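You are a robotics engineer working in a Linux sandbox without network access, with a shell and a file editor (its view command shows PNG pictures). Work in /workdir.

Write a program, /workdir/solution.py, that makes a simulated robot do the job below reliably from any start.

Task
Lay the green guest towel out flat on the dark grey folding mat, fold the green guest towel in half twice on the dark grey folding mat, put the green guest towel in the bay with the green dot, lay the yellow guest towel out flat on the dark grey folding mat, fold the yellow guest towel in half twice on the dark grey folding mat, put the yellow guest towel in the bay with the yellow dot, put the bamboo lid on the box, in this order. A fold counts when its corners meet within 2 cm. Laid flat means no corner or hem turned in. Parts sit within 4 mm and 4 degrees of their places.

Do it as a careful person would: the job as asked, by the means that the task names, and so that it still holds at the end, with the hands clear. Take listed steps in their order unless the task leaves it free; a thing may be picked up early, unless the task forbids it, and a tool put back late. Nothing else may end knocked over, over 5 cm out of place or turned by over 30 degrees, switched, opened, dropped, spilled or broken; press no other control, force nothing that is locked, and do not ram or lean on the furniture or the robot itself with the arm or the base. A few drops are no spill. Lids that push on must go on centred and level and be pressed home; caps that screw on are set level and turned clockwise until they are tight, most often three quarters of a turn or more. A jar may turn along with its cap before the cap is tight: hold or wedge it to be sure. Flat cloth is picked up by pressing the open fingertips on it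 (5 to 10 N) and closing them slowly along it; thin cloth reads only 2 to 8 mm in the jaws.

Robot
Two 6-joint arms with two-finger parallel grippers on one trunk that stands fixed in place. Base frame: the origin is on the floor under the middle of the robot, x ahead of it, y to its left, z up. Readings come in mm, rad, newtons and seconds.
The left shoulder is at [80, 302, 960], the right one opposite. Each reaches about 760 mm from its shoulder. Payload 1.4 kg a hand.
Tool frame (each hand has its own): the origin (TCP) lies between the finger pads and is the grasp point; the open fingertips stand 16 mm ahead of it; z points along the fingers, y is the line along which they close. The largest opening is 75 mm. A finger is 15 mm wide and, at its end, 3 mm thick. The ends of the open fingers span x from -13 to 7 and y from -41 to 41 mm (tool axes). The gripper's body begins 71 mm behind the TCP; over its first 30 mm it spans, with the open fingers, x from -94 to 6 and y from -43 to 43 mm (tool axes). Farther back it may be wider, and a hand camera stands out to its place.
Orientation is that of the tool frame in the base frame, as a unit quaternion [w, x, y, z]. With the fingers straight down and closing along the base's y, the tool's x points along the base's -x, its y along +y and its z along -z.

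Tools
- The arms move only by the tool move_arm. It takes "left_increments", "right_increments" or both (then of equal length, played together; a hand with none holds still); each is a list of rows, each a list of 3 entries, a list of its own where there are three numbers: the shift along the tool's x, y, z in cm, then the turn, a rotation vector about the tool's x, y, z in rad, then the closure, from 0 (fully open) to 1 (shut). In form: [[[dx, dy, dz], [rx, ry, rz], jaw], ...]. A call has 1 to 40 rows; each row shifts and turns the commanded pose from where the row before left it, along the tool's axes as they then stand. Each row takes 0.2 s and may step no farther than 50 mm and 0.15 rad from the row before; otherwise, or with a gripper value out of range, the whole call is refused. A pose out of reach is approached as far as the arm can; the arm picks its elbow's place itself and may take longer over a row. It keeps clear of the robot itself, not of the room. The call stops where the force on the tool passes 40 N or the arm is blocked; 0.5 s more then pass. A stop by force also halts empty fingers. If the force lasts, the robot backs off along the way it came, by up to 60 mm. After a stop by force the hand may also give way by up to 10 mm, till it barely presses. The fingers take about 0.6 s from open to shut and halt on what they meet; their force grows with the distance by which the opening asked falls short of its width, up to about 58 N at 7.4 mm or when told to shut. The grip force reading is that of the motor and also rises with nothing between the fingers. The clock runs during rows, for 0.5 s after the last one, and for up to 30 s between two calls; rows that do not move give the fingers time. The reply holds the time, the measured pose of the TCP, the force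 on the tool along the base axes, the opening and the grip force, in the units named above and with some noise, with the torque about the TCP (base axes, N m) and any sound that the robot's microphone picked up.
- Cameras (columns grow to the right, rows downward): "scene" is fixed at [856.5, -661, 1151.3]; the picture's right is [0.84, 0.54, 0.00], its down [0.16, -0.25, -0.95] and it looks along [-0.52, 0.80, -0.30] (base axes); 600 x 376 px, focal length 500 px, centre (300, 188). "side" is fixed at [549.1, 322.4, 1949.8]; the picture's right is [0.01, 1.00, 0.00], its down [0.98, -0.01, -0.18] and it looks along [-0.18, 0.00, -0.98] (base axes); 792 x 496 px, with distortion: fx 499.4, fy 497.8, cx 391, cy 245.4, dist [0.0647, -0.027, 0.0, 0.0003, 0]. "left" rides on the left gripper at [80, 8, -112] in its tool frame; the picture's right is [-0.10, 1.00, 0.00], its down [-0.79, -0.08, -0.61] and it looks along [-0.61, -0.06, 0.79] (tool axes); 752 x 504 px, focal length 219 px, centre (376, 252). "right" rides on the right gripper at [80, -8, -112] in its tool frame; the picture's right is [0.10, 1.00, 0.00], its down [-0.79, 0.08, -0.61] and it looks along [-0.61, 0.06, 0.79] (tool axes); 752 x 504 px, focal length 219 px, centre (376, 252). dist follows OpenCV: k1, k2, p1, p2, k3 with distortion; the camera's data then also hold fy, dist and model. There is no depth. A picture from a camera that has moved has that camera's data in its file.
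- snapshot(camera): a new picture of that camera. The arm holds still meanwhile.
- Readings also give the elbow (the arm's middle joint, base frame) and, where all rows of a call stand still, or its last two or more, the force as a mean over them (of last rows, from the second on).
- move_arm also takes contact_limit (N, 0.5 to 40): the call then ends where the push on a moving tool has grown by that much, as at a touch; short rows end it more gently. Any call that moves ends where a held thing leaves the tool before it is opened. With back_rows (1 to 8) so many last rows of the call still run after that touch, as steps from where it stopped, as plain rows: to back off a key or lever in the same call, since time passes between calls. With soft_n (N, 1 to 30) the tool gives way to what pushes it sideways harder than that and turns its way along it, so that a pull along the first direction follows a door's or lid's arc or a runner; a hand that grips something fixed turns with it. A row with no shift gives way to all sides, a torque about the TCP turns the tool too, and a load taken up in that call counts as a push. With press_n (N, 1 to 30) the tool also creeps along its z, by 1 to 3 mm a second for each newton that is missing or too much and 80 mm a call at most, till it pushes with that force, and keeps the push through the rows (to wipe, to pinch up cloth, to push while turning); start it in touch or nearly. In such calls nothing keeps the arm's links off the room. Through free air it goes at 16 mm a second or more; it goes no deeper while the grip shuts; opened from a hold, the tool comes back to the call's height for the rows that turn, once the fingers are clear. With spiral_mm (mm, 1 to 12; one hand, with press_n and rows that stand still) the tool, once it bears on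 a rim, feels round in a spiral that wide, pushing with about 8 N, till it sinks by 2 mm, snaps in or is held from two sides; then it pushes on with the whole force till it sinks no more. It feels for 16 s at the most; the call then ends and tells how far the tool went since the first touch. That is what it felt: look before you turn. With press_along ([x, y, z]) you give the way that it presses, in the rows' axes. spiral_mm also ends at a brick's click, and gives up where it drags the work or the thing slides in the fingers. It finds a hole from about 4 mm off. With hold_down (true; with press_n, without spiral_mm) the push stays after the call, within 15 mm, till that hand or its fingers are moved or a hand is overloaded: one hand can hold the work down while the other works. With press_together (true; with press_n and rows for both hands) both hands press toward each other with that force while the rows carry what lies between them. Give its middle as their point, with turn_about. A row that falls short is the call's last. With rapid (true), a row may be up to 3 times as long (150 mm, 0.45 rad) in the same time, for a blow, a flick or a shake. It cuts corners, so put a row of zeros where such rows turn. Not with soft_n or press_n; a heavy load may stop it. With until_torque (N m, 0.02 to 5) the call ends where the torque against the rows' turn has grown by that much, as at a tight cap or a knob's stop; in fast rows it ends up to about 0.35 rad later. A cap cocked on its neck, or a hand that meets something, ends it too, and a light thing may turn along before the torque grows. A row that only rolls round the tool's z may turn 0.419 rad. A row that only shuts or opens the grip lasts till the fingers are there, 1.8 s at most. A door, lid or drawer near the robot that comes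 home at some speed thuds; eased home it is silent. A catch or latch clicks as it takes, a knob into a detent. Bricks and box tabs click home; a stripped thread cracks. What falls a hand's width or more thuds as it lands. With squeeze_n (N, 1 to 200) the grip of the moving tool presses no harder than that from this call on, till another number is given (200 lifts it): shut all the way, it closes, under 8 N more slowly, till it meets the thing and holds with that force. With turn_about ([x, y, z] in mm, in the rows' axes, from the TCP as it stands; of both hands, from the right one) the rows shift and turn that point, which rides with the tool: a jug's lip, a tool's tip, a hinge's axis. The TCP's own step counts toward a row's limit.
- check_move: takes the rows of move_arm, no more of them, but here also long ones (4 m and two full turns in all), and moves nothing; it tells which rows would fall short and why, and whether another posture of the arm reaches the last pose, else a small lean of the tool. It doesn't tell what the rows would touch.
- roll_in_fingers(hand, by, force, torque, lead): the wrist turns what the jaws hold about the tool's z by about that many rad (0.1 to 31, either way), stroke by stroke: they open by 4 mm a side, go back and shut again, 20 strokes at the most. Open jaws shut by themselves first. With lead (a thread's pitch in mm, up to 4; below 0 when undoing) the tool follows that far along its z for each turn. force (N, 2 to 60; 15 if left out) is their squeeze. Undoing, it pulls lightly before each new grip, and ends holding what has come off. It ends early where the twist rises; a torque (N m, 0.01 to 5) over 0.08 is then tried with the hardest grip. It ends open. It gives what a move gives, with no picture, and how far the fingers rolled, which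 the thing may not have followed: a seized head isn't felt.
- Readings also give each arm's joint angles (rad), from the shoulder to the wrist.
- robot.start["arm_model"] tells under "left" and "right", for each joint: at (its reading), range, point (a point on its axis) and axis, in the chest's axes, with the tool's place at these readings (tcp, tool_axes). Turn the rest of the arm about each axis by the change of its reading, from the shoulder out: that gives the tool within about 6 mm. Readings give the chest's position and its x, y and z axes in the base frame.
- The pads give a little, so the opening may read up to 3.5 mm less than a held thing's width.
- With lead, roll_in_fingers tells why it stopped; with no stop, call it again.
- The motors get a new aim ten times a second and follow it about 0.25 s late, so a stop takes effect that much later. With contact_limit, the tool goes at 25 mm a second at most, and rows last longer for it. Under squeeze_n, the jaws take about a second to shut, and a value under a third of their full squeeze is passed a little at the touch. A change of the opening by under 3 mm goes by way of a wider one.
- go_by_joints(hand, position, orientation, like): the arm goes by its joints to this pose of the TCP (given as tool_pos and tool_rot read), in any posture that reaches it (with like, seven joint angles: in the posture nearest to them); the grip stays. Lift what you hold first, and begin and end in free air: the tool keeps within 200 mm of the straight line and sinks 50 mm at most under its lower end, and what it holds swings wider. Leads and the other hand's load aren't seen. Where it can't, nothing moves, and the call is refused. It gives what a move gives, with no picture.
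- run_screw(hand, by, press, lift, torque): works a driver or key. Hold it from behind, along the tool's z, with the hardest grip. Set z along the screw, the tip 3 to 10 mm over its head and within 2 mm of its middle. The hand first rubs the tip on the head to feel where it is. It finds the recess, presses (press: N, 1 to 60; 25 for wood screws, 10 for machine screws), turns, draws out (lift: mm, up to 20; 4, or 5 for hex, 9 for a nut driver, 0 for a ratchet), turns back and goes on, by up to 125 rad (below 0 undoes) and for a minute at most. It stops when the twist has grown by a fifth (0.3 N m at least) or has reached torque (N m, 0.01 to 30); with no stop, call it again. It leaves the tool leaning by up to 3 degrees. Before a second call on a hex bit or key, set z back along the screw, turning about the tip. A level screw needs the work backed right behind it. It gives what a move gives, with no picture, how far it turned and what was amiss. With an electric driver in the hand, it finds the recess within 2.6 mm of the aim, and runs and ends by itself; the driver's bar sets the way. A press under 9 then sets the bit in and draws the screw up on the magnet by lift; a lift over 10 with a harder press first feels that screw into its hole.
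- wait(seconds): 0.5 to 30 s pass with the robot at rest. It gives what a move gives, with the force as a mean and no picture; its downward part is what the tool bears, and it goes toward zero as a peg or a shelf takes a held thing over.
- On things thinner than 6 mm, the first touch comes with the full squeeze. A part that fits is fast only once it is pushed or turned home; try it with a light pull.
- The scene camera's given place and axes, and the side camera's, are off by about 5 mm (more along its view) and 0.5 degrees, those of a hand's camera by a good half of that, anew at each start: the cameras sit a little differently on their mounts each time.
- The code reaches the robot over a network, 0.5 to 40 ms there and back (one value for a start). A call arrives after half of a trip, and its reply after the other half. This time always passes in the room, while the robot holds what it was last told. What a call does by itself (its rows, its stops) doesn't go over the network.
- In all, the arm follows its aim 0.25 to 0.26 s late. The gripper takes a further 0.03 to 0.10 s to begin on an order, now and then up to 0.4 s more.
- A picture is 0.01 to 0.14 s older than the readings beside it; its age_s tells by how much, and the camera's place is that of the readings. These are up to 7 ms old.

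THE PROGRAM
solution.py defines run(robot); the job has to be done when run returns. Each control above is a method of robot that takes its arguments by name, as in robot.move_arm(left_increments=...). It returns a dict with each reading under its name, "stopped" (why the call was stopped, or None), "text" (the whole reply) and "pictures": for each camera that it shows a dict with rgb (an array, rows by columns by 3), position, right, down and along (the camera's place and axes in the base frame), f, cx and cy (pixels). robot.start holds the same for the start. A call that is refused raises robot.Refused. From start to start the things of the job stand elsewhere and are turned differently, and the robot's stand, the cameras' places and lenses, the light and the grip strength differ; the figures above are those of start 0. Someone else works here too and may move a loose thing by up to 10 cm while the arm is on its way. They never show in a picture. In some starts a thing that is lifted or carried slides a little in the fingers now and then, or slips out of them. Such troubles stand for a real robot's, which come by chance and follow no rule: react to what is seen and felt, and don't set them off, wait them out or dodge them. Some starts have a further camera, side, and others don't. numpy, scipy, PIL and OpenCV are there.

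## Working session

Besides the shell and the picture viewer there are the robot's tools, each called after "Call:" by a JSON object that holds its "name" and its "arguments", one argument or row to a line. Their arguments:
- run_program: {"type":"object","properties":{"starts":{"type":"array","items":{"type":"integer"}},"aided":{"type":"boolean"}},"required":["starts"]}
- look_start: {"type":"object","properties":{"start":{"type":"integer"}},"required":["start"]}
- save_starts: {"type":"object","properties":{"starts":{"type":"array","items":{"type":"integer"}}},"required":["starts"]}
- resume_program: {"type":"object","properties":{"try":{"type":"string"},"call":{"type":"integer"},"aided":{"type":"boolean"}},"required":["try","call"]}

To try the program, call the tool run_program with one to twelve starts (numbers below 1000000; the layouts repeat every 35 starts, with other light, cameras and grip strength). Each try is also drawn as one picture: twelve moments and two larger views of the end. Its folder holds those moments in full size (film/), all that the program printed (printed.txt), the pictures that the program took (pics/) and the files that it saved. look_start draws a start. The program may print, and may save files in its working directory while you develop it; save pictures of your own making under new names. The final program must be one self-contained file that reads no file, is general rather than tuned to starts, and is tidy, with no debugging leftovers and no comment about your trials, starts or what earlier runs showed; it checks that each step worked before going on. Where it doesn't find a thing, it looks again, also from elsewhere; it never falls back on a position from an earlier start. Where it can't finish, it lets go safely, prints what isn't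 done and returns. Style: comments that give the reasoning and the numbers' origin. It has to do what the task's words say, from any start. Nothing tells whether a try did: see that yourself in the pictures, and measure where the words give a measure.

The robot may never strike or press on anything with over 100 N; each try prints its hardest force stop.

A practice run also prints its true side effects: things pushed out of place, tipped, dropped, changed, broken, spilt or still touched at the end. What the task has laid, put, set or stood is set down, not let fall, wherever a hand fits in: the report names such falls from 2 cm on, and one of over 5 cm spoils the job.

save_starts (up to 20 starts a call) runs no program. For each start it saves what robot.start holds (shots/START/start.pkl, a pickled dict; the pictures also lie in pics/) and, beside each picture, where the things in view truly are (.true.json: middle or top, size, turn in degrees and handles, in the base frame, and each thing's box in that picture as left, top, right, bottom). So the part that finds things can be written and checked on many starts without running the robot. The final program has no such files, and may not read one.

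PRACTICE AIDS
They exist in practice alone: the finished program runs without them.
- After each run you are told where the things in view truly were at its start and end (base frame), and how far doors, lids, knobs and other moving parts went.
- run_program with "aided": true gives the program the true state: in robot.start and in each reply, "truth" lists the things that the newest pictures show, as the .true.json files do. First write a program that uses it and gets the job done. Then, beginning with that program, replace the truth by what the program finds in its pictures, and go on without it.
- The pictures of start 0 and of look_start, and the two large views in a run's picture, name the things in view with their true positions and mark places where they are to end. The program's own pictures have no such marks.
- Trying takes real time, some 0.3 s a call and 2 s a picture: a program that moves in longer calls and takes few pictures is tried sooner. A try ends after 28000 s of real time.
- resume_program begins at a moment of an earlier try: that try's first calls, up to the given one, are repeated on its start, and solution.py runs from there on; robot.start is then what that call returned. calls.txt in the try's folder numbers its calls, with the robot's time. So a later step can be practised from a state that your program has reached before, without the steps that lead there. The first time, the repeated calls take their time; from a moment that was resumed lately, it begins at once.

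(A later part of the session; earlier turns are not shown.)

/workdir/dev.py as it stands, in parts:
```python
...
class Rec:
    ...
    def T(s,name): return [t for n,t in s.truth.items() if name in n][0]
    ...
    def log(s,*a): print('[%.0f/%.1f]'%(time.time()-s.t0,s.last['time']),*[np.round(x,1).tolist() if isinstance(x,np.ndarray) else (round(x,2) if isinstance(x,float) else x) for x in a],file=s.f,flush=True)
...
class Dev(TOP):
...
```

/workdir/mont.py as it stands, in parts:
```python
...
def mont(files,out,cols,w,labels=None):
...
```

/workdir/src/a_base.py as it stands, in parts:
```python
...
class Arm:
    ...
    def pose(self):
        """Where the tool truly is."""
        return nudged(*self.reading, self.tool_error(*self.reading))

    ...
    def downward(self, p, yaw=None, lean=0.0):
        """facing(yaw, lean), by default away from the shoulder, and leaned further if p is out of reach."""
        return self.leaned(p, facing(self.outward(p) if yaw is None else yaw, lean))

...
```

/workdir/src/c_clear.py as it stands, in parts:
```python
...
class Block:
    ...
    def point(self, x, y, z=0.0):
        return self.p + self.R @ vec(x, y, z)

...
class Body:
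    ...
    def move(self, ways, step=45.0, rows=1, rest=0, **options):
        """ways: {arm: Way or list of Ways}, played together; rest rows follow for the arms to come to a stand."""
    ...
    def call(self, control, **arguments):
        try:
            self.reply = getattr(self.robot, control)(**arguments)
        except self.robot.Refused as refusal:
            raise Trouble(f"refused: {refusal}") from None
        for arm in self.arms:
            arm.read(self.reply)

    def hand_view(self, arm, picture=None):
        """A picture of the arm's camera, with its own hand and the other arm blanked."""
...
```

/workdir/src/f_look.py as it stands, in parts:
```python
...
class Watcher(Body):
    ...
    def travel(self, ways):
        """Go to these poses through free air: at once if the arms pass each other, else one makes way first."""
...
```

```bash
cd /workdir; cat src/g_flat.py dev.py solution.py mock.py t2.py show.py
```

```text
# ---------------------------------------------------------------------------------------------
# Laying a towel flat
# ---------------------------------------------------------------------------------------------

PINCH_WIDTH = 55.0      # less does not raise a pleat that the pads can take
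STRETCH_MOST = 330.0    # the diagonal, less the two pinches


class Grip:
    """A place to pinch a towel: at a corner, or on a hem."""

    def __init__(self, spot, inward, corner):
        self.spot, self.inward, self.corner = spot, inward, corner

    @classmethod
    def at_corner(cls, corner):
        """So far in that both open fingertips are on the cloth."""
        depth = np.clip(33 / np.tan(corner.angle / 2), 28, 55)
        return cls(corner.tip + depth * corner.inward, corner.inward, True)

    @classmethod
    def on_hem(cls, shape, index):
        inward = np.cross(UP, unit(shape.at(index + 6) - shape.at(index - 6)))
        return cls(shape.at(index) + 28 * inward, inward, False)


def grip_choices(shape):
    """Ways to take the towel up, each with the odds that it helps.

    Hung from two neighbouring corners a towel falls open. Hung from a corner and a point of its hem it
    shows two such corners when laid down, and hung from anywhere its lowest point is a corner.
    """
    choices = []
    count = len(shape.outline)
    for corner in shape.corners:
        grip = Grip.at_corner(corner)
        choices.append((0.06 * corner.odds + 0.002, [grip]))
        for other in shape.corners:
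            run = (other.index - corner.index) % count * SPACING
            if other is not corner and run < count * SPACING / 2 and 120 < dist(corner.tip, other.tip) < 1.1 * TOWEL:
                neighbours = 0.15 + 0.85 * np.exp(-((run - TOWEL) / (25 if run > TOWEL else 55)) ** 2)
                choices.append((corner.odds * other.odds * neighbours, [grip, Grip.at_corner(other)]))
        for way in (-1, 1):
            run = min(shape.hem(corner, way), 100) - 6
            if run * SPACING > 90:
                choices.append((0.3 * corner.odds * ramp(run * SPACING, 30, 170), [grip, Grip.on_hem(shape, corner.index + way * run)]))
    return choices


class Spreader(Watcher):
    """Pinches towels, hangs them from one hand or two, and lays them down."""

    def stances(self, arm, grip, leans=(0.15,)):
        """The ways in which a hand can stand on a grip: cost, yaw and orientation. A corner is best pinched across."""
        found = []
        for yaw in bearing(grip.inward) + np.arange(-6, 6) * np.pi / 6:
            if abs(wrap(yaw - arm.outward(grip.spot))) < 2:
                for lean in {level_lean(arm, grip.spot, yaw, self.blocks, PINCH_WIDTH, lean) for lean in leans} - {None}:
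                    askew = abs(wrap(yaw - bearing(grip.inward), np.pi)) * grip.corner
                    found.append((0.6 * askew + 0.5 * abs(lean - 0.15), yaw, facing(yaw, lean)))
        return found

    def pinch(self, stands, width=PINCH_WIDTH, exact=False, height=0.0):
        """stands: {arm: (spot, R)}. Press the open fingertips on the cloth, close them along it and lift a little."""
        def over(rise, **rest):
            return {arm: Way(touching(spot, R, height + rise), R, **rest) for arm, (spot, R) in stands.items()}

        ways = over(90, width=width)
        for arm in self.arms:
            if arm not in stands:
                ways[arm] = Way(p := vec(270, 360 * arm.side, 1000), arm.downward(p, 0, 0.2))
        self.travel(ways)
        self.move(over(16 if exact else 25), step=30)
        self.settle(stands, 1.0 if exact else 4.0)
        self.move(over(0, push=PINCH_PUSH), rows=3)
        self.move(over(-0.3, width=0), rows=6, rest=2)
        self.move(over(12, push=0), rows=2)
        self.check_hold(stands)

    def check_hold(self, arms):
        if any(arm.width < 1.5 for arm in arms):
            raise Trouble("the towel is not in the fingers")

    def release(self, arms, width=45.0):
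        """Open, and draw the fingers back along themselves, then up."""
        self.move({arm: Way(width=width) for arm in arms}, rest=1)
        self.move({arm: [Way(p := arm.goal[0] - 35 * arm.goal[1][:, 2]), Way(p + 50 * UP)] for arm in arms}, step=30)

    def let_go(self):
        """After a mishap: lower what is still held onto the mat, open, and rise."""
        holding = [arm for arm in self.arms if arm.jaw > 0.9 and arm.width > 1.5]
        for ways in ({arm: Way(at(arm.goal[0], min(arm.goal[0][2], TABLE + 45)), push=0) for arm in holding},
                     {arm: Way(width=PINCH_WIDTH, push=0) for arm in self.arms},
                     {arm: Way(at(arm.goal[0], max(arm.goal[0][2], 870))) for arm in self.arms}):
            try:
                if ways:
                    self.move(ways, step=30, rest=1)
            except Trouble:
                continue

    def pair(self, middle, yaw, apart, turns, roll=0.0):
        """Both hands with their fingertips to the left and right of middle, in a frame that faces along yaw.

        turns are the hands' yaws in that frame; roll leans them ahead. They lean apart as far as they need to.
        """
        frame = rot(UP * yaw)
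        for tilt in np.arange(0.1, 0.85, 0.1):
            ways = {}
            for arm in self.arms:
                tips = middle + frame[:, 1] * arm.side * apart / 2
                R = frame @ rot([0, -roll, 0]) @ rot([-arm.side * tilt, 0, 0]) @ facing(turns[arm])
                R = arm.leaned(tips - TIP * R[:, 2], R)
                ways[arm] = Way(tips - TIP * R[:, 2], R)
            if arms_gap(*(arm_balls(arm, way.p, way.R) for arm, way in ways.items())) > 8:
                return ways
        raise Trouble("the hands would be too close")

    def move_pair(self, poses, **options):
        self.move({arm: [ways[arm] for ways in poses] for arm in self.arms}, **options)

    def plan_pair(self, grips):
        """The best way for both hands to take two grips so that the towel will hang untwisted; None if there is none."""
        best = np.inf, None
        for taken in (dict(zip(self.arms, grips)), dict(zip(self.arms, grips[::-1]))):
            yaw = bearing(taken[self.left].spot - taken[self.right].spot) - np.pi / 2
            swing = wrap(self.work.yaw - yaw)
            if abs(swing) > 2.1:
                continue
            # The towel keeps its face up, so it will lie on that side of the hands on which it lies now.
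            side = np.sign(sum(grip.inward for grip in grips) @ heading(yaw)) or 1
            options = {}
            for arm, grip in taken.items():
                inward = bearing(vec(side, -arm.side * grip.corner))
                options[arm] = []
                for cost, hand_yaw, R in self.stances(arm, grip, (0.15, 0.65)):
                    ahead = arm.outward(self.work.point(0, 100 * arm.side)) - self.work.yaw
                    wanted = wrap(hand_yaw - bearing(grip.inward) + inward - ahead)
                    turn = np.clip(wanted, -1.45, 1.45)
                    options[arm].append((cost + abs(wanted - turn), R, ahead + turn, hand_yaw - yaw,
                                         arm_balls(arm, touching(grip.spot, R), R)))
            for left in options[self.left]:
                for right in options[self.right]:
                    cost = left[0] + right[0] + 0.3 * abs(swing)
                    if cost < best[0] and arms_gap(left[4], right[4]) > 8:
                        best = cost, (taken, dict(zip(self.arms, (left, right))), yaw, side)
        return best[1]

    def hang_from_two(self, taken, chosen, yaw, side):
        """Pinch, lift, draw the towel taut between the hands and lay it over the work square."""
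        self.pinch({arm: (taken[arm].spot, chosen[arm][1]) for arm in self.arms})
        self.move({arm: Way(arm.goal[0] + 70 * UP) for arm in self.arms})
        tips = [arm.goal[0] + TIP * arm.goal[1][:, 2] for arm in self.arms]
        middle, apart = np.mean(tips, 0), min(dist(*tips), 175)
        # What hangs below the fingers: a side less the pinch from two corners, else up to most of the diagonal.
        length = 205 if all(grip.corner for grip in taken.values()) else 260
        top = self.work.point(-20, 0, length + 45)
        swing = wrap(self.work.yaw - yaw)
        turns = {arm: chosen[arm][2] for arm in self.arms}
        steps = np.linspace(0, 1, 3 + int(abs(swing) / 0.35))[1:]
        self.move_pair([self.pair(at(middle + (top - middle) * t, middle[2] + (top - middle)[2] * min(1, 1.6 * t)),
                                  yaw + swing * t, apart,
                                  {arm: turns[arm] + (1 - t) * wrap(chosen[arm][3] - turns[arm]) for arm in self.arms})
                        for t in steps], step=35)
        # The arms are soft: they stay behind their command once the cloth is taut.
        for apart in np.arange(apart + 20, STRETCH_MOST, 20):
            self.move(self.pair(top, self.work.yaw, apart, turns), rest=1)
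            self.check_hold(self.arms)
            reached = dist(*(arm.pose[0] + TIP * arm.pose[1][:, 2] for arm in self.arms))
            if reached < apart - 22:
                break
        self.note("taut", reached, apart)
        way = -side * heading(self.work.yaw)
        end = self.work.p + way * (length / 2 - 5)
        self.move_pair([self.pair(p, self.work.yaw, reached + 8, turns) for p in laying_path(end, way, length)], step=30)
        self.check_hold(self.arms)
        self.release(self.arms)
        return self.work.p

    def hang_from_one(self, grip, target=None):
        """Pinch, lift and lay the towel out toward the shoulder, so that a corner trails; or heap it at target."""
        options = [(cost + dist(grip.spot, arm.foot) / 200 + 0.3 * abs(wrap(yaw - arm.outward(grip.spot))), arm, R)
                   for arm in self.arms for cost, yaw, R in self.stances(arm, grip)]
        if not options:
            return None
        _, arm, R = min(options, key=lambda option: option[0])
        self.pinch({arm: (grip.spot, R)})
        length = 320
        if target is None:
            way = -heading(self.work.yaw - arm.side * 0.9)
            path = laying_path(self.work.p + 140 * way, way, length, slide=15)
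        else:
            way = -heading(self.work.yaw)
            path = [at(target - way * x, TABLE + z) for x, z in ((100, length + 25), (60, 250), (-40, 120), (-90, 25))]
        path = [arm.nearer(p + TIP * UP, 1.1) for p in [at(grip.spot, TABLE + 200)] + path]
        self.move({arm: [Way(p, arm.downward(p)) for p in path]}, step=35)
        self.check_hold([arm])
        self.release([arm])
        return self.work.p if target is None else target

    def spread(self, colour, shape, luck):
        """One round of taking the towel up and laying it down. luck varies the choice, lest a bad one repeat."""
        for odds, grips in sorted(((odds * luck(), grips) for odds, grips in grip_choices(shape)), key=lambda c: -c[0]):
            self.note("choice", odds, [(g.spot, g.corner) for g in grips])
            if len(grips) == 1:
                place = self.hang_from_one(grips[0])
            else:
                plan = self.plan_pair(grips)
                place = plan and self.hang_from_two(*plan)
            if place is not None:
                self.places[colour] = place
                return
        raise Trouble(f"no hand reaches the {colour} towel")

    def drag(self, spot, shift, push=3.0):
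        """Press a shut hand on the cloth and slide it along."""
        options = [(dist(spot, arm.foot) / 200 + abs(turn) + abs(lean), arm, facing(yaw, lean))
                   for arm in self.arms for turn in np.arange(-1.5, 1.6, 0.5) for yaw in [arm.outward(spot) + turn]
                   for lean in [level_lean(arm, spot + shift, yaw, self.blocks, 0)]
                   if lean is not None and can_stand(arm, touching(spot, facing(yaw, lean)), facing(yaw, lean), self.blocks, 0, push)]
        if not options:
            raise Trouble("no hand reaches a corner")
        _, arm, R = min(options, key=lambda option: option[0])
        other = self.other(arm)
        self.travel({arm: Way(touching(spot, R, 70), R, 0), other: Way(p := vec(270, 360 * other.side, 1000), other.downward(p, 0, 0.2))})
        self.move({arm: Way(touching(spot, R, 20))}, step=30)
        self.settle([arm], 3.0)
        self.move({arm: Way(touching(spot, R), push=push)}, rows=3)
        # The hand trails its command by about a centimetre while it rubs.
        self.move({arm: Way(touching(spot + shift + 10 * unit(shift), R))}, step=12, rest=1)
        self.move({arm: [Way(arm.goal[0] - 10 * unit(shift), push=0), Way(touching(spot + shift, R, 70))]}, step=30)

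    def make_room(self, colour):
        """Move that towel aside if it lies in or near the work square."""
        shape = self.towel(colour)
        if not self.work.covers(shape.outline, 30).any():
            return
        side = -np.sign(self.mat.local(self.work.p)[1])
        target = self.mat.point(-20, side * 195)
        for corner in sorted(shape.corners, key=lambda corner: -corner.odds):
            if self.hang_from_one(Grip.at_corner(corner), target) is not None:
                self.places[colour] = target
                return

    def lay_flat(self, colour):
        """Returns the corners of the flat towel."""
        random = np.random.default_rng(0)
        drags = 0
        for attempt in range(self.rounds):
            try:
                shape = self.towel(colour)
                tips = shape.square()
                self.note("shape", colour, shape, tips)
                if tips is not None and drags < 4 and self.mat.covers(tips, 25).all():
                    # Slack shows as two corners being too near each other.
                    spans = tips[:, None] - tips
                    lengths = np.linalg.norm(spans, axis=2)
                    short = np.maximum(TOWEL * np.sqrt([np.roll((0, 1, 2, 1), k) for k in range(4)]) - lengths, 0)
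                    if short.max() < 7 and self.mat.covers(tips).all():
                        return tips
                    if short.max() >= 7:
                        pulls = (spans * (short / np.maximum(lengths, 1))[..., None]).sum(1)
                        k = np.linalg.norm(pulls, axis=1).argmax()
                        self.drag(tips[k] + 24 * unit(shape.middle - tips[k]), unit(pulls[k]) * (short[k].max() + 6))
                        drags += 1
                        continue
                drags = 0
                self.spread(colour, shape, lambda: random.lognormal(0, 0.08 * attempt))
            except Trouble as trouble:
                self.note("trouble", str(trouble))
                self.let_go()
        raise Trouble(f"the {colour} towel does not lie flat")


def laying_path(end, way, length, slide=45.0):
    """Fingertip places that lay down a cloth hanging by length: it meets the table on the move, so that its
    lower edge trails, and slides a little at the last, which draws out what has curled under."""
    steps = ((-20, length + 25), (0, length), (0.3 * length, 0.76 * length), (0.65 * length, 0.46 * length),
             (0.95 * length, 0.2 * length), (length + slide / 2, 22), (length + slide, 12))
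    return [at(end + way * (x - length - slide), TABLE + z) for x, z in steps]
import time, pickle, glob, os
def load():
    src=''.join(open(f).read() for f in sorted(glob.glob('/workdir/src/*.py')))
    return src
import linecache; _s=load(); linecache.cache['src']=(len(_s),None,_s.splitlines(True),'src'); exec(compile(_s,'src','exec'),globals())
class Rec:
    """wraps the robot: logs calls, saves pictures with the truth"""
    def __init__(s,robot):
        s._r=robot; s.start=robot.start; s.Refused=robot.Refused; s.f=open('log.txt','w'); s.t0=time.time(); s.last=robot.start; s.truth={}; s.n=0; s.tag=''; s.shots=[]; s.quiet=False
        s._t(robot.start)
    def _t(s,r):
        for t in r.get('truth') or []: s.truth[t['name']]=t
    def T(s,name): return [t for n,t in s.truth.items() if name in n][0]
    def corners(s,c='green'): return np.array(s.T(c+' guest')['own_corners'])
    def log(s,*a): print('[%.0f/%.1f]'%(time.time()-s.t0,s.last['time']),*[np.round(x,1).tolist() if isinstance(x,np.ndarray) else (round(x,2) if isinstance(x,float) else x) for x in a],file=s.f,flush=True)
    def tlog(s,c):
        t=s.T(c+' guest'); s.log('   truth',c,np.array(t['own_corners']).astype(int).tolist(),t['lies_open'],t['top_z'])
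    def __getattr__(s,name):
        def f(**k):
            r=getattr(s._r,name)(**k); s._t(r); s.calls=getattr(s,'__dict__').get('calls',0)+1
            if name=='snapshot':
                c=k['camera']; P=r['pictures'][c]; s.n+=1; fn=f's{s.n:03d}_{s.tag}_{c}.png'
                cv2.imwrite(fn,np.asarray(P['rgb'])[...,::-1])
                s.shots.append(dict(file=fn,cam=c,call=s.calls,pic={a:b for a,b in P.items() if a!='rgb'},truth=list(s.truth.values()),r={a:b for a,b in s.last.items() if a not in('pictures','truth','text','arm_model')}))
                pickle.dump(s.shots,open('shots.pkl','wb'))
            elif 'time' in r:
                s.last=r
                odd=[l[:150] for l in r['text'].split('\n') if any(w in l for w in('short','sound','heard','stopped'))]
                if odd or not s.quiet:
                    s.log('#%d'%s.calls,*[x for h in HANDS if h+'_increments' in k for x in(h[0].upper(),len(k[h+'_increments']),np.array(r[h+'_tool_pos']).round().astype(int),'F',np.array(r.get(h+'_mean force',r[h+'_wrist_force'])),'w',r[h+'_grip_width'],r[h+'_grip_force'])],*odd)
            return r
        return f
TOP=[c for c in (globals().get(n) for n in('Job','Packer','Folder','Spreader')) if c][0]
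def startno(): return int(os.getcwd().split('start')[-1].split('_')[0])
def runno(): return int(os.getcwd().split('/')[-1][:3])
class Dev(TOP):
    rounds=14
    def __init__(s,robot,state=None):
        s.rec=Rec(robot); s.rec.quiet=True; super().__init__(s.rec); s.log=s.rec.log; s.states={}; s.nshape=0; s.viewids=[]
        if state:
            run,call=state; S=pickle.load(open(glob.glob('/workdir/runs/%s/states.pkl'%run)[0],'rb')); d=S[max(k for k in S if k<=call)]
            s.rec.calls=call; s.rec.truth={**d['truth'],**s.rec.truth}
            for a,(e,i) in zip(s.arms,d['arms']): a.errors,a.information=e,i; a.resync(); a.jaw=1. if a.width<20 else a.jaw
            for k in('mat','work','box','lid'): setattr(s,k,Block(*d[k]))
            s.places=d['places']; s.blocks=[s.box,s.lid]
    def save(s):
        if s.lid:
            s.states[s.rec.calls]=dict(arms=[(a.errors,a.information) for a in s.arms],places=dict(s.places),truth=dict(s.rec.truth),**{k:(b.p,b.yaw,b.half,b.top) for k in('mat','work','box','lid') for b in [getattr(s,k)]})
            pickle.dump(s.states,open('states.pkl','wb'))
    def look(s,arm):
        v=super().look(arm); s.rec.shots[-1]['fit']=(v.p,v.R,v.fits); pickle.dump(s.rec.shots,open('shots.pkl','wb')); s.viewids.append(s.rec.n); s.save(); return v
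    def towel(s,c):
        s.viewids=[]; return super().towel(c)
    def own(s,p):
        """truth -> the program's frame"""
        m=s.rec.T('folding mat'); return (np.array(p,float)-m['top'])@rot(UP*np.radians(m['yaw']+90))@s.mat.R.T+s.mat.p
    def tc(s,c): return s.own(s.rec.corners(c))
    def aided(s): return bool(s.rec.truth)
    def report(s):
        if not s.aided(): return
        m=s.rec.T('folding mat'); out=['mat',s.mat.p[:2]-m['top'][:2],np.degrees(s.mat.yaw)-m['yaw']-90,'work',s.mat.local(s.work.p)[:2],round(np.degrees(s.work.yaw-s.mat.yaw))]
        for n,b in(('towel box',s.box),('lid',s.lid)):
            t=s.rec.T(n); out+=[n,(b.p-s.own(t['centre']))[:2],wrap(np.degrees(b.yaw-s.mat.yaw)-t['yaw']+m['yaw'],180)]
        s.log(*out,'fits',[x['fit'][2] for x in s.rec.shots if 'fit' in x])
    def note(s,kind,*a):
        if kind=='shape':
            c,sh,tips=a; s.nshape+=1; s.colour=c; t=s.rec.T(c+' guest') if s.aided() else None
            C=s.tc(c) if t else np.zeros((0,3)); s.C=C
            s.log('SHAPE',s.nshape,'#%d'%s.rec.calls,c,'area %.2f'%(sh.area/62500),'whole' if sh.whole else 'PART',*(['open',t['lies_open'],'top',int(t['top_z'])] if t else []),*(['sides',np.linalg.norm(tips-np.roll(tips,1,0),axis=1).astype(int),'diag',int(dist(tips[0],tips[2])),int(dist(tips[1],tips[3]))] if tips is not None else []))
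            s.rec.f.flush(); s.shapes=getattr(s,'shapes',[])+[dict(n=s.nshape,colour=c,views=list(s.viewids),C=C,call=s.rec.calls,grips=[],truth=t)]; pickle.dump(s.shapes,open('shapes.pkl','wb'))
        elif kind=='choice':
            s.shapes[-1]['grips']=a[1]; s.shapes[-1].setdefault('tried',[]).append(a); pickle.dump(s.shapes,open('shapes.pkl','wb'))
            s.log('   choice',float(a[0]),*[('c' if k else 'h')+('%d:%d'%(d.argmin(),d.min()) if len(d) else '') for p,k in a[1] for d in [np.linalg.norm((s.C-p)[:,:2],axis=1)]])
        else: s.log('  ',kind,*a)
    def pinch(s,stands,*a,**k):
        try: super().pinch(stands,*a,**k)
        finally: s.log('   pinch',*[(x.name[0],x.width,s.reply[x.name+'_grip_force']) for x in stands])
    def rel(s,n,c='green',tag=''):
        if not s.aided(): return
        C=s.tc(c); e=np.cross(UP,n); D=C-C.mean(0); t=s.rec.T(c+' guest')
        s.log('  ',tag,'n',np.round(D@n).astype(int),'e',np.round(D@e).astype(int),'z',C[:,2].astype(int)-740,'xy',round(max(dist(a,b) for a in C for b in C)),'3d',round(max(np.linalg.norm(a-b) for a in C for b in C)),t['lies_open'],int(t['top_z']))
import sys,re; sys.path.insert(0,'/workdir')
from dev import *
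def run(robot):
    d=Dev(robot); d.rounds=5
    d.get_bearings(); d.report()
    try:
        d.make_room('yellow')
    except Trouble as t: d.log('room',t); d.let_go()
    try:
        d.lay_flat('green'); d.log('FLAT')
    except Trouble as t: d.log(t); sh=d.towel('green'); d.note('shape','green',sh,sh.square())
from dev import *
import vis
class Mock:
    """follows commands exactly; no pictures"""
    class Refused(Exception): pass
    def __init__(s,n):
        s.start=vis.start(n); s.r={k:v for k,v in s.start.items() if k not in('pictures',)}; s.r.update(stopped=None,text=''); s.t=0; s.hold=4.0
    def move_arm(s,**k):
        for h in HANDS:
            rows=k.get(h+'_increments')
            if not rows: continue
            w,x,y,z=s.r[h+'_tool_rot']; R=Rotation.from_quat([x,y,z,w]).as_matrix(); p=vec(*s.r[h+'_tool_pos'])
            for d,t,j in rows: p=p+R@vec(*d)*10; R=R@rot(t)
            x,y,z,w=Rotation.from_matrix(R).as_quat(); s.r[h+'_tool_rot']=[w,x,y,z]; s.r[h+'_tool_pos']=p.tolist(); s.r[h+'_grip_width']=max(75*(1-j),s.hold); n=len(rows)
        s.r['time']+=n*.2+.5
        return dict(s.r)
def job(n):
    m=Mock(n); j=TOP(m); j.note=lambda *a:None
    T=lambda n: vis.truth(m.start,n)
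    j.mat=Block(T('folding mat')['top'],np.radians(T('folding mat')['yaw']+90),MAT,TABLE)
    j.box=Block(T('towel box')['centre'],np.radians(T('towel box')['yaw']+90),CASE,BOX_TOP); j.lid=Block(T('lid')['centre'],np.radians(T('lid')['yaw']+90),CASE,LID_TOP); j.blocks=[j.box,j.lid]
    j.work=j.choose_work(); j.look=lambda a:None
    return j
from mock import *
import collections
rng=np.random.default_rng(1)
for n in (2,4,17,24,8,0):
    j=job(n); res=collections.Counter(); t0=time.time()
    print(n,j.mat.p[:2],'work',j.mat.local(j.work.p)[:2].round(),round(np.degrees(j.work.yaw)),end=' ')
    for k in range(8):
        try:
            j.survey(j.work.p)
            yaw=rng.uniform(-np.pi,np.pi); c=j.work.p+vec(*rng.normal(0,15,2),0); F=rot(UP*yaw)
            if k%4==3: r=j.hang_from_one(Grip(c+F@vec(140,0,0),-F[:,0],True)); res['one ok' if r is not None else 'one none']+=1; continue
            G=[Grip(c+F@vec(102,102,0),F@unit(vec(-1,-1,0)),True),Grip(c+F@vec(102,-102,0),F@unit(vec(-1,1,0)),True) if k%2==0 else Grip(c+F@vec(97,-10,0),-F[:,0],False)]
            plan=j.plan_pair(G)
            if not plan: res['noplan%d'%(k%2)]+=1; continue
            import dev
            old=dev.np.arange
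            j.hang_from_two.__func__.__globals__['STRETCH_MOST']=(200 if k%2==0 else 135)
            j.hang_from_two(*plan); res['ok%d'%(k%2)]+=1
        except Trouble as t:
            import traceback; res[str(t)[:32]+'@'+[f.line[:28] for f in traceback.extract_tb(t.__traceback__) if f.name.startswith(('hang','survey'))][-1]]+=1; j.let_go()
    print(dict(res),round(time.time()-t0),round(j.robot.r['time']))
import sys,glob,re,cv2
from mont import mont
n=sys.argv[1]
if n=='last': n=sorted(glob.glob('runs/*'))[-1][5:8]
fs=[f for run in sorted(glob.glob('runs/'+n+('' if 'start' in n else '*'))) for f in sorted(glob.glob(run+'/s[0-9]*.png')) if re.search(sys.argv[4] if len(sys.argv)>4 else '.',f.split('/')[-1]) and '_cal_' not in f]
def im(f):
    a=cv2.imread(f)
    if len(sys.argv)>5 and ('left' in f or 'right' in f): a=a[0:330,156:596]
    return cv2.convertScaleAbs(a,alpha=1.35)
mont([im(f) for f in fs],'view/a.png',int(sys.argv[2]),int(sys.argv[3]),[f[5:9]+f.split('start')[-1][:-4] for f in fs])
```

```bash
cd /workdir; for s in 7 11 24; do echo == $s; cat runs/018_start$s/log.txt | cut -c1-260; done; cat vis.py mont.py; ls runs/018_start7 | head -50
```

```text
== 7
[63/20.3] mat [3.0, -7.0] 0.0 work [-40.0, 45.0] 0 towel box [-0.4, 1.5] -0.03 lid [-0.8, 3.1] -0.36 fits [251, 244, 147, 141, 188, 218, 121, 143, 228, 274]
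[98/37.5]    pinch ('r', 4.0, 48.2)
[157/50.3] SHAPE 1 #38 green area 0.21 PART open 0.23 top 829
[157/50.3]    choice 0.02 c1:18 h0:38
[158/50.3]    choice 0.02 c0:27
[214/60.8]    pinch ('l', 14.9, 50.2)
[288/73.8] SHAPE 2 #50 green area 0.26 whole open 0.26 top 816
[289/73.8]    choice 0.15 c3:40 c1:32
[334/84.6]    pinch ('l', 8.2, 49.5) ('r', 4.2, 51.1)
[385/91.5]    taut 216.89 247.51
[433/101.1] SHAPE 3 #67 green area 0.46 whole open 0.46 top 786
[433/101.1]    choice 0.2 c0:33 h1:65
[436/104.4] #68 L 11 [409, 76, 918] F [-0.6, 0.9, 0.4] w 60.9 0.1 R 11 [342, -32, 911] F [0.0, -0.8, 0.5] w 61.1 0.0 left hand out of reach, approached as far as the arm can: row 7 (row 7: the arm would meet the other arm; short by 10.0 mm and 0.0 rad)
[438/105.6]    pinch ('l', 55.0, 0.0) ('r', 55.0, 0.0)
[438/105.6]    trouble a move ended early: out of reach
[446/109.7] SHAPE 4 #74 green area 0.46 whole open 0.46 top 786
[446/109.7]    choice 0.25 c1:36 c0:33
[459/116.1] #78 L 8 [437, 30, 764] F [-1.0, 0.9, 8.3] w 35.1 0.1 R 8 [300, -43, 765] F [-6.1, -6.8, 22.6] w 35.5 0.1 stopped in row 2 (right hand): the force on the tool passed its limit at 40 N (the readings are from after the stop); the commanded pose is now
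[487/121.9]    pinch ('l', 4.6, 51.3) ('r', 6.3, 13.4)
[487/121.9]    trouble a move ended early: stopped in row 2 (right hand): the force on the tool passed its limit at 40 N (the readings are from after the stop); the commanded pose is now the measured one
[507/127.7] SHAPE 5 #85 green area 0.47 whole open 0.47 top 786
[507/127.7]    choice 0.27 c1:39 c0:35
[510/130.5] #86 L 8 [417, 49, 883] F [3.3, -1.8, 0.4] w 57.3 0.2 R 8 [303, -40, 877] F [-2.2, -1.9, -0.4] w 58.0 0.1 left hand out of reach, approached as far as the arm can: row 6 (row 6: the arm would meet the other arm; short by 4.0 mm and 0.0 rad)
[512/132.0]    pinch ('l', 55.2, 0.1) ('r', 54.8, 0.1)
[512/132.0]    trouble a move ended early: out of reach
[514/133.9] the green towel does not lie flat
[520/135.9] SHAPE 6 #92 green area 0.47 whole open 0.47 top 786
== 11
[62/19.7] mat [7.0, 3.0] 0.0 work [40.0, 90.0] 0 towel box [-0.9, 1.6] 0.04 lid [-6.1, 5.5] -0.26 fits [236, 207, 79, 136, 179, 121, 71, 100, 152, 213]
[95/35.5]    pinch ('r', 4.4, 36.5)
[143/45.7] SHAPE 1 #32 green area 0.46 whole open 0.44 top 792
[143/45.7]    choice 0.55 c2:34 c3:22
[160/52.3] #36 L 8 [488, 44, 767] F [-0.2, 0.1, 8.2] w 36.8 0.0 R 8 [366, -99, 765] F [-8.5, -5.5, 22.5] w 35.2 0.0 stopped in row 2 (right hand): the held thing left the tool; the commanded pose is now the measured one
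[170/54.5]    pinch ('l', 3.2, 44.2) ('r', 3.6, 57.2)
[170/54.5]    trouble a move ended early: stopped in row 2 (right hand): the held thing left the tool; the commanded pose is now the measured one
[191/60.1] SHAPE 2 #43 green area 0.45 whole open 0.45 top 791
[191/60.1]    choice 0.5 c2:34 c3:29
[221/71.3]    pinch ('l', 3.9, 56.7) ('r', 4.2, 56.9)
[258/77.9]    taut 198.2 235.0
[295/87.7] SHAPE 3 #59 green area 1.00 whole open 0.96 top 755 sides [256, 251, 247, 247] diag 358 351
[295/87.7] FLAT
== 24
[61/19.9] mat [-5.0, -1.0] 0.0 work [-40.0, 90.0] 0 towel box [-0.5, 1.1] -0.0 lid [-2.8, 4.2] -0.42 fits [218, 219, 87, 170, 186, 183, 94, 103, 205, 213]
[105/40.5]    pinch ('r', 4.1, 55.2)
[165/53.1] SHAPE 1 #35 green area 0.40 whole open 0.4 top 795
[165/53.1]    choice 0.11 c3:21 h2:81
[165/53.1]    choice 0.07 c3:21 h0:57
[165/53.1]    choice 0.05 c3:21 c1:38
[165/53.1]    choice 0.03 c3:21
[165/53.1]    choice 0.02 c2:40
[192/63.1]    pinch ('r', 4.3, 46.1)
[235/74.7] SHAPE 2 #46 green area 0.53 whole open 0.52 top 777
[235/74.7]    choice 0.11 c0:29 h1:68
[243/81.3] #47 L 26 [416, 31, 846] F [-2.7, 3.6, 0.0] w 55.1 0.0 R 26 [544, 19, 851] F [1.7, -0.2, 0.9] w 55.1 0.1 left hand out of reach, approached as far as the arm can: row 25 (row 25: the arm would meet the other arm; short by 16.0 mm and 0.017 rad)
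[245/82.3]    pinch ('l', 55.1, 0.0) ('r', 55.1, 0.0)
[245/82.3]    trouble a move ended early: out of reach
[247/84.0] #50 L 2 [416, 32, 850] F [0.8, -0.1, -0.8] w 55.1 0.1 R 2 [542, 20, 862] F [6.0, 4.1, 0.0] w 55.1 0.0 left hand out of reach, approached as far as the arm can: row 1 (row 1: the arm would meet the other arm; short by 12.0 mm and 0.0 rad)
[255/87.3] SHAPE 3 #54 green area 0.53 whole open 0.52 top 777
[255/87.3]    choice 0.14 c0:29 h1:68
[263/94.4] #55 L 26 [416, 32, 852] F [-0.8, -0.4, -0.1] w 54.8 0.0 R 26 [546, 25, 854] F [-1.1, -1.9, -0.4] w 55.1 0.0 left hand out of reach, approached as far as the arm can: row 25 (row 25: the arm would meet the other arm; short by 19.0 mm and 0.035 rad)
[265/95.3]    pinch ('l', 54.8, 0.0) ('r', 55.1, 0.0)
[265/95.3]    trouble a move ended early: out of reach
[267/97.1] #58 L 2 [415, 33, 854] F [-1.0, 2.1, -0.3] w 54.8 0.2 R 2 [545, 25, 863] F [5.7, 3.2, 0.3] w 55.1 0.1 left hand out of reach, approached as far as the arm can: row 1 (row 1: the arm would meet the other arm; short by 10.0 mm and 0.0 rad)
[275/100.4] SHAPE 4 #62 green area 0.53 whole open 0.52 top 777
[275/100.4]    choice 0.14 c3:42 c0:29
[324/112.8]    pinch ('l', 4.3, 54.5) ('r', 9.7, 49.3)
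[360/117.4]    taut 167.12 195.0
[436/133.7]    trouble the green towel was not found
[444/136.6] the green towel does not lie flat
import numpy as np, cv2, pickle, glob, json
from scipy.spatial.transform import Rotation as Ro
class Cam:
    def __init__(s,P,rgb=None):
        s.p=np.array(P['position'],float); s.R=Ro.from_matrix(np.array([P['right'],P['down'],P['along']]).T).as_matrix()
        s.f=np.array([P['f'],P.get('fy',P['f'])]); s.c=np.array([P['cx'],P['cy']])-0.5; s.dist=P.get('dist'); s.rgb=rgb if rgb is not None else P.get('rgb')
    def px(s,X):
        c=(np.asarray(X,float)-s.p)@s.R; z=np.maximum(c[...,2:],1e-3); u=c[...,:2]/z
        if s.dist is not None:
            k1,k2,p1,p2,k3=s.dist; x,y=u[...,0],u[...,1]; r=np.minimum(x*x+y*y,1.5); g=1+r*(k1+r*(k2+r*k3))
            u=np.stack([x*g+2*p1*x*y+p2*(r+2*x*x),y*g+p1*(r+2*y*y)+2*p2*x*y],-1)
        return u*s.f+s.c
    def top(s,x0,x1,y0,y1,z=740,res=1.0):
        X,Y=np.meshgrid(np.arange(x1,x0,-res),np.arange(y1,y0,-res),indexing='ij')
        u=s.px(np.stack([X,Y,np.full_like(X,z,dtype=float)],-1)).astype(np.float32)
        return cv2.remap(s.rgb,u[...,0],u[...,1],cv2.INTER_CUBIC)
def shots(run):
    run=glob.glob('runs/'+run)[0]
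    S=pickle.load(open(run+'/shots.pkl','rb'))
    for s in S: s['C']=Cam(s['pic'],cv2.imread(run+'/'+s['file'])[...,::-1].copy())
    return S
def truth(s,name): return [t for t in s['truth'] if name in t['name']][0]
def start(s):
    d=pickle.load(open(f'shots/{s}/start.pkl','rb')); T={}
    for f in glob.glob(f'shots/{s}/pics/*.true.json'):
        for t in json.load(open(f))['things']: T[t['name']]=t
    d['truth']=list(T.values()); return d
import sys,cv2,numpy as np
def mont(files,out,cols,w,labels=None):
    ims=[]
    for i,f in enumerate(files):
        im=cv2.imread(f) if isinstance(f,str) else f
        if im is None: im=np.zeros((100,160,3),np.uint8)
        h=int(im.shape[0]*w/im.shape[1]); im=cv2.resize(im,(w,h),interpolation=cv2.INTER_AREA)
        cv2.putText(im,str(labels[i]) if labels else (f if isinstance(f,str) else '')[-28:],(3,14),0,0.45,(0,255,255),1)
        ims.append(im)
    H=max(i.shape[0] for i in ims)
    rows=(len(ims)+cols-1)//cols
    M=np.zeros((rows*H,cols*w,3),np.uint8)
    for k,im in enumerate(ims):
        M[k//cols*H:k//cols*H+im.shape[0],k%cols*w:k%cols*w+w]=im
    cv2.imwrite(out,M)
if __name__=='__main__':
    mont(sys.argv[4:],sys.argv[1],int(sys.argv[2]),int(sys.argv[3]))
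calls.txt
film
film.png
log.txt
pics
printed.txt
s001__left.png
s002__right.png
s003__left.png
s004__right.png
s005__left.png
s006__right.png
s007__left.png
s008__right.png
s009__left.png
s010__right.png
s011__left.png
s012__right.png
s013__left.png
s014__right.png
s015__left.png
s016__right.png
s017__left.png
s018__right.png
s019__left.png
s020__right.png
s021__left.png
s022__right.png
s023__left.png
s024__right.png
s025__left.png
s026__right.png
s027__left.png
s028__right.png
s029__left.png
s030__right.png
shapes.pkl
shots.pkl
solution.py
states.pkl
```

View /workdir/start0/pics/000_scene.png

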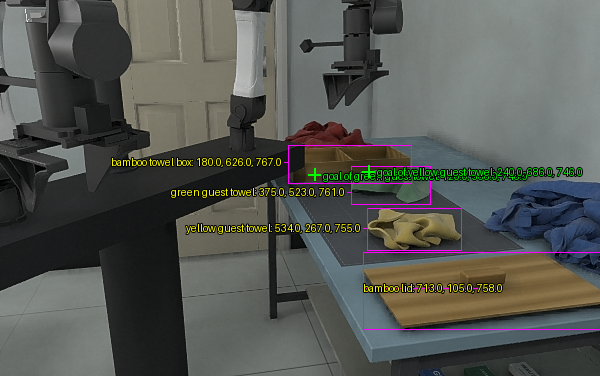

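```bash
cd /workdir; sed -n 33,40p runs/018_start11/calls.txt | cut -c1-900; echo; sed -n 75,82p runs/018_start7/calls.txt | cut -c1-900; cat runs/018_start7/printed.txt | tail -5; ls runs/018_start7/film runs/018_start7/pics | head -40
```

```text
33 48.5 s move_arm
34 49.7 s move_arm
35 50.8 s move_arm
36 52.3 s move_arm
37 54.5 s move_arm
38 55.4 s move_arm
39 56.6 s move_arm
40 58.2 s move_arm

75 112.6 s move_arm
76 113.8 s move_arm
77 115.0 s move_arm
78 116.1 s move_arm
79 121.9 s move_arm
80 122.8 s move_arm
81 124.0 s move_arm
82 125.5 s move_arm
runs/018_start7/film:
00_0s.png
01_15s.png
02_26s.png
03_38s.png
04_48s.png
05_60s.png
06_69s.png
07_83s.png
08_97s.png
09_110s.png
10_123s.png
11_136s.png

runs/018_start7/pics:
000_left.json
000_left.png
000_right.json
000_right.png
000_scene.json
000_scene.png
000_side.json
000_side.png
002_left.json
002_left.png
003_right.json
003_right.png
006_left.json
006_left.png
007_right.json
007_right.png
009_left.json
009_left.png
010_right.json
010_right.png
013_left.json
013_left.png
014_right.json
014_right.png
016_left.json
```

View /workdir/runs/018_start24/film.png

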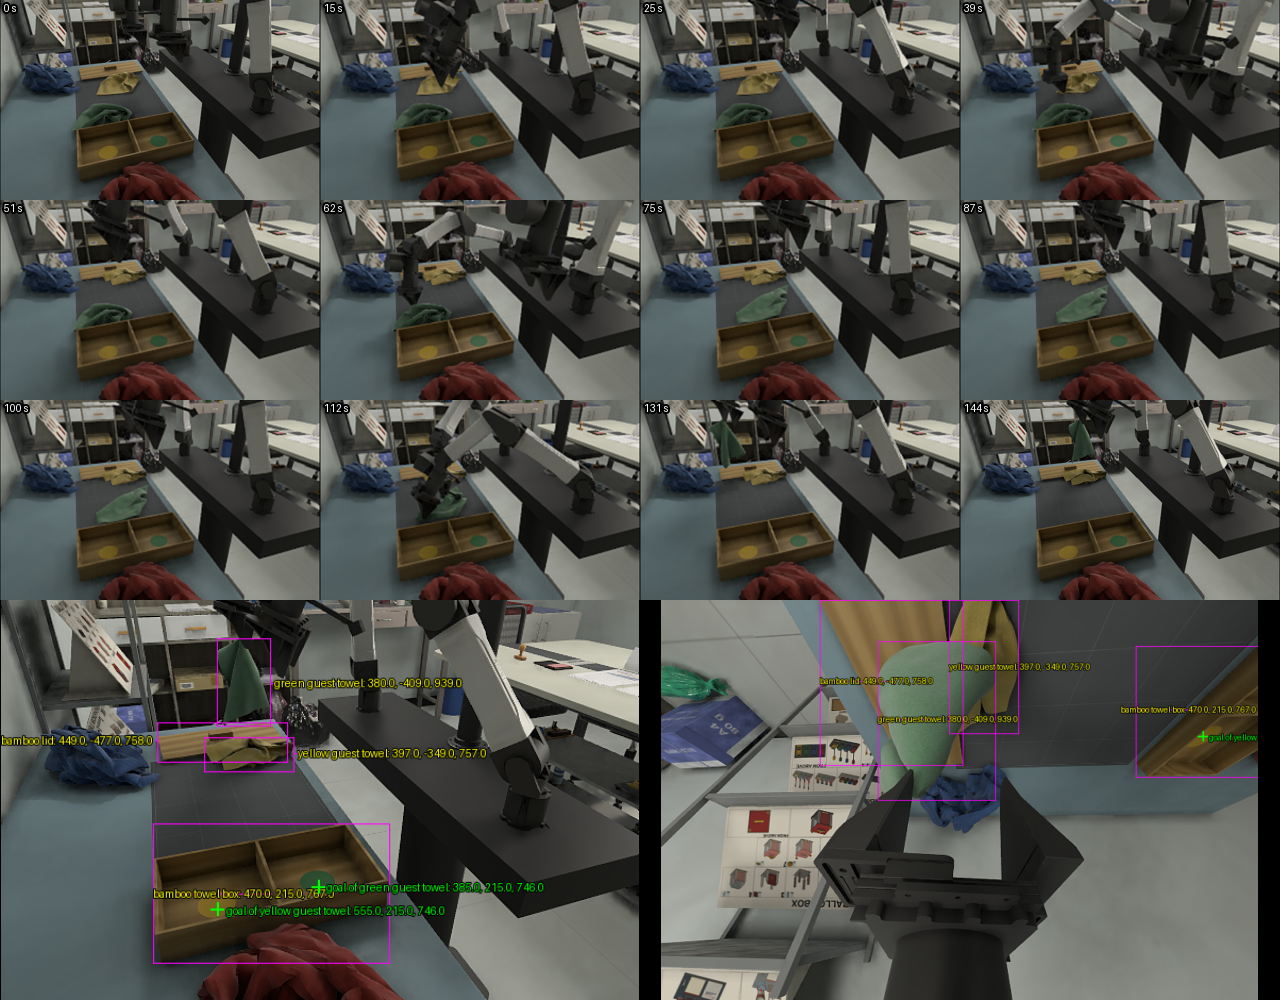

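```bash
cd /workdir; tail -32 runs/018_start24/calls.txt | tr '\n' ';'; python3 - <<'E'
import cv2,glob
from mont import mont
fs=sorted(glob.glob('runs/018_start24/s0*right.png'))[-6:]
print(fs)
mont([cv2.convertScaleAbs(cv2.imread(f)[60:360,200:550],alpha=1.4) for f in fs],'view/a.png',3,400,fs)
E
```

```text
63 105.0 s move_arm;64 106.1 s move_arm;65 106.9 s move_arm;66 108.1 s move_arm;67 111.8 s move_arm;68 112.8 s move_arm;69 113.8 s move_arm;70 116.5 s move_arm;71 117.4 s move_arm;72 122.3 s move_arm;73 124.3 s move_arm;74 125.7 s move_arm;75 128.1 s move_arm;76 128.1 s snapshot;77 128.4 s snapshot;78 131.0 s move_arm;79 131.0 s snapshot;80 131.2 s snapshot;81 133.7 s move_arm;82 133.7 s snapshot;83 134.0 s snapshot;84 135.7 s move_arm;85 136.6 s move_arm;86 138.0 s move_arm;87 138.0 s snapshot;88 138.3 s snapshot;89 140.6 s move_arm;90 140.6 s snapshot;91 140.9 s snapshot;92 143.3 s move_arm;93 143.4 s snapshot;94 143.6 s snapshot;['runs/018_start24/s026__right.png', 'runs/018_start24/s028__right.png', 'runs/018_start24/s030__right.png', 'runs/018_start24/s032__right.png', 'runs/018_start24/s034__right.png', 'runs/018_start24/s036__right.png']
```

View /workdir/view/a.png

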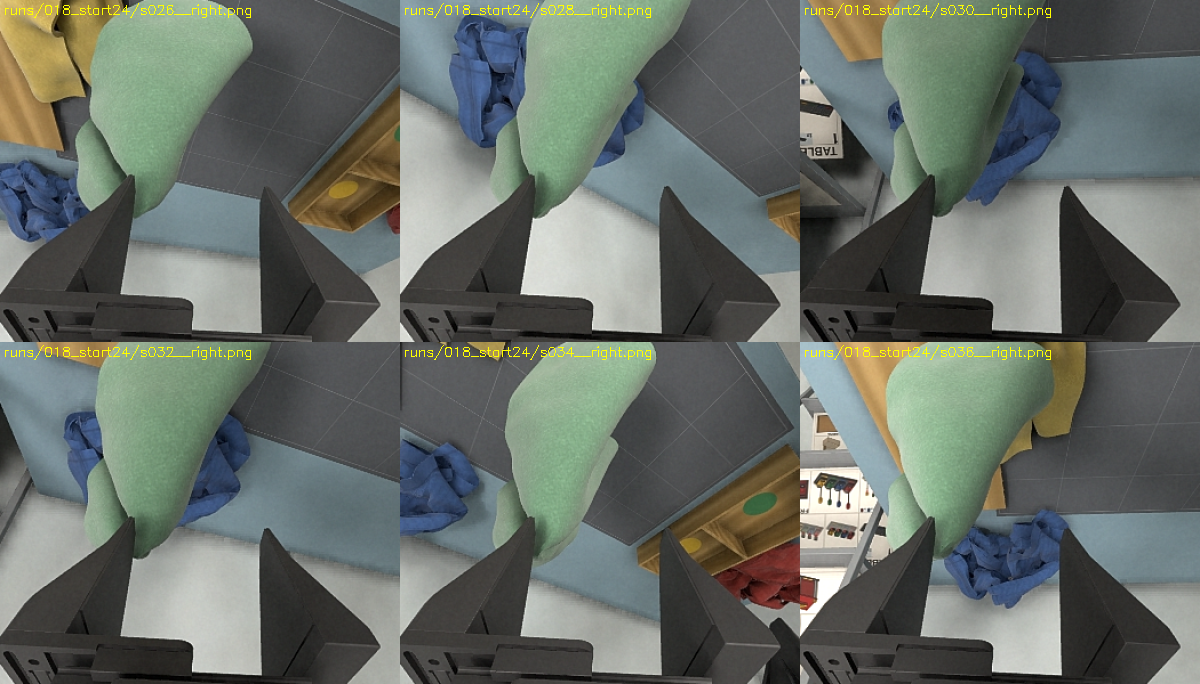

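```bash
cd /workdir; cat > solution.py <<'E'
import sys,re; sys.path.insert(0,'/workdir')
from dev import *
def run(robot):
    d=Dev(robot,('018_start24',77)); d.rec.quiet=False
    L,R=d.arms; L.jaw=R.jaw=0
    def st(tag):
        d.rec.tag=tag; d.hand_view(R); d.log(tag,d.rec.T('green guest')['top_z'],R.pose[0])
    p=d.work.point(0,-20,150)
    d.travel({R:Way(p,R.downward(p)),L:Way(q:=vec(270,360,1000),L.downward(q,0,.2))}); st('low')
    d.move({R:[Way(width=0),Way(width=75)]},rows=4); st('shut')
    z=[[0,0,0],[0,0,0],0]
    for amp,ax in ((6,2),(8,1),(12,2)):
        a=[0,0,0]; a[ax]=-amp; b=[-x for x in a]
        d.call('move_arm',right_increments=[[a,[0,0,0],0],[b,[0,0,0],0]]*3+[z],rapid=True); st('shake%d'%amp)
    d.move({R:Way(p+150*UP)}); st('up')
E
```

```text
(no output)
```

Call:
{"name": "resume_program", "arguments": {
  "try": "018_start24",
  "call": 77,
  "aided": true
}}

```text
start 24: the program crashed; ended at 138 s after 12 calls; force stops 0; side effects: towel green is still touched; picture: runs/019_start24/film.png
truly, at the start (base frame, mm): green guest towel middle [544.0, 17.0, 759.0], its own corners [[536.0, 76.0, 743.0], [471.0, 21.0, 743.0], [553.0, -100.0, 743.0], [643.0, 99.0, 779.0]], 40% lying open; dark grey folding mat top [465.0, -145.0, 740.0], turned -90.0 degrees; bay with the green dot top [385.0, 215.0, 746.0], turned -90.0 degrees; yellow guest towel middle [427.0, -282.0, 754.0], its own corners [[472.0, -280.0, 743.0], [375.0, -340.0, 743.0], [416.0, -246.0, 769.0], [556.0, -195.0, 743.0]], 49% lying open; bay with the yellow dot top [555.0, 215.0, 746.0], turned -90.0 degrees; bamboo lid middle [449.0, -477.0, 758.0], turned -86.0 degrees; bamboo towel box middle [470.0, 215.0, 767.0], turned -90.0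 degrees
truly, at the end (base frame, mm): green guest towel middle [485.0, -148.0, 830.0], its own corners [[511.0, -108.0, 748.0], [414.0, -197.0, 743.0], [528.0, -193.0, 813.0], [499.0, -153.0, 774.0]], 24% lying open; dark grey folding mat top [465.0, -145.0, 740.0], turned -90.0 degrees; bay with the green dot top [385.0, 215.0, 746.0], turned -90.0 degrees; yellow guest towel middle [397.0, -349.0, 757.0], its own corners [[493.0, -333.0, 743.0], [469.0, -365.0, 748.0], [470.0, -278.0, 743.0], [271.0, -324.0, 776.0]], 36% lying open; bay with the yellow dot top [555.0, 215.0, 746.0], turned -90.0 degrees; bamboo lid middle [449.0, -477.0, 758.0], turned -86.0 degrees; red t-shirt middle [480.0, 478.0, 770.0], its own corners (two of the hem, then the upper outer ends) [[432.0, 643.0, 750.0], [497.0, 558.0, 810.0], [608.0, 521.0, 751.0], [381.0, 571.0, 782.0]], the middle of its top edge [543.0, 328.0, 752.0], 19% lying open; bamboo towel box middle [470.0, 215.0, 767.0], turned -90.0 degrees; blue t-shirt middle [777.0, -378.0, 780.0], its own corners (two of the hem, then the upper outer ends) [[788.0, -375.0, 789.0], [744.0, -516.0, 781.0], [789.0, -407.0, 840.0], [635.0, -281.0, 743.0]], the middle of its top edge [681.0, -366.0, 768.0], 15% lying open
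Traceback (most recent call last):
  File "solution.py", line 15, in run
    d.move({R:Way(p+150*UP)}); st('up')
    ~~~~~~^^^^^^^^^^^^^^^^^^^
  File "src", line 568, in move
    self.play(commands, rest, options)
    ~~~~~~~~~^^^^^^^^^^^^^^^^^^^^^^^^^
  File "src", line 607, in play
    raise Trouble(f"a move ended early: {why}")
dev.Trouble: a move ended early: out of reach
```

```bash
cd /workdir; cat runs/019_start24/log.txt | cut -c1-250; python3 show.py 019 3 400 . crop
```

```text
[7/130.6] #78 L 8 [277, 358, 1004] F [0.3, 0.6, -0.9] w 75.1 0.0 R 8 [423, -80, 890] F [-1.5, 0.0, -0.3] w 74.8 0.1
[8/130.6] low 884.0 [418.6, -79.0, 890.3]
[15/133.5] #80 R 8 [423, -80, 889] F [0.4, 0.2, -0.3] w 75.1 0.0
[17/133.5] shut 883.0 [418.2, -78.8, 889.7]
[19/134.5] #82 R 7 [424, -79, 941] F [4.0, 2.4, 1.7] w 75.1 0.0 right hand out of reach, approached as far as the arm can: row 1 (row 1: joint 4 at its end (1 is at the shoulder); short by 11.0 mm and 0.0 rad)
[21/134.5] shake6 935.0 [419.3, -78.0, 941.5]
[23/135.5] #84 R 7 [453, -130, 939] F [6.3, 1.3, 1.0] w 75.1 0.1 right hand out of reach, approached as far as the arm can: row 1 (row 1: joint 4 at its end (1 is at the shoulder); short by 23.0 mm and 0.0 rad)
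[24/135.5] shake8 933.0 [449.1, -128.7, 939.6]
[26/136.3] #86 R 7 [452, -131, 937] F [4.4, 3.1, 0.6] w 75.1 0.1 right hand out of reach, approached as far as the arm can: row 1 (row 1: joint 4 at its end (1 is at the shoulder); short by 119.0 mm and 0.0 rad)
[27/136.3] shake12 931.0 [447.6, -129.8, 938.0]
[29/137.2] #88 R 4 [451, -130, 939] F [-0.1, 0.0, -0.4] w 75.1 0.1 right hand out of reach, approached as far as the arm can: row 1 (row 1: joint 4 at its end (1 is at the shoulder); short by 34.0 mm and 0.0 rad)
[31/138.1] #89 R 2 [451, -130, 939] F [-0.1, 0.1, -0.9] w 75.1 0.0
```

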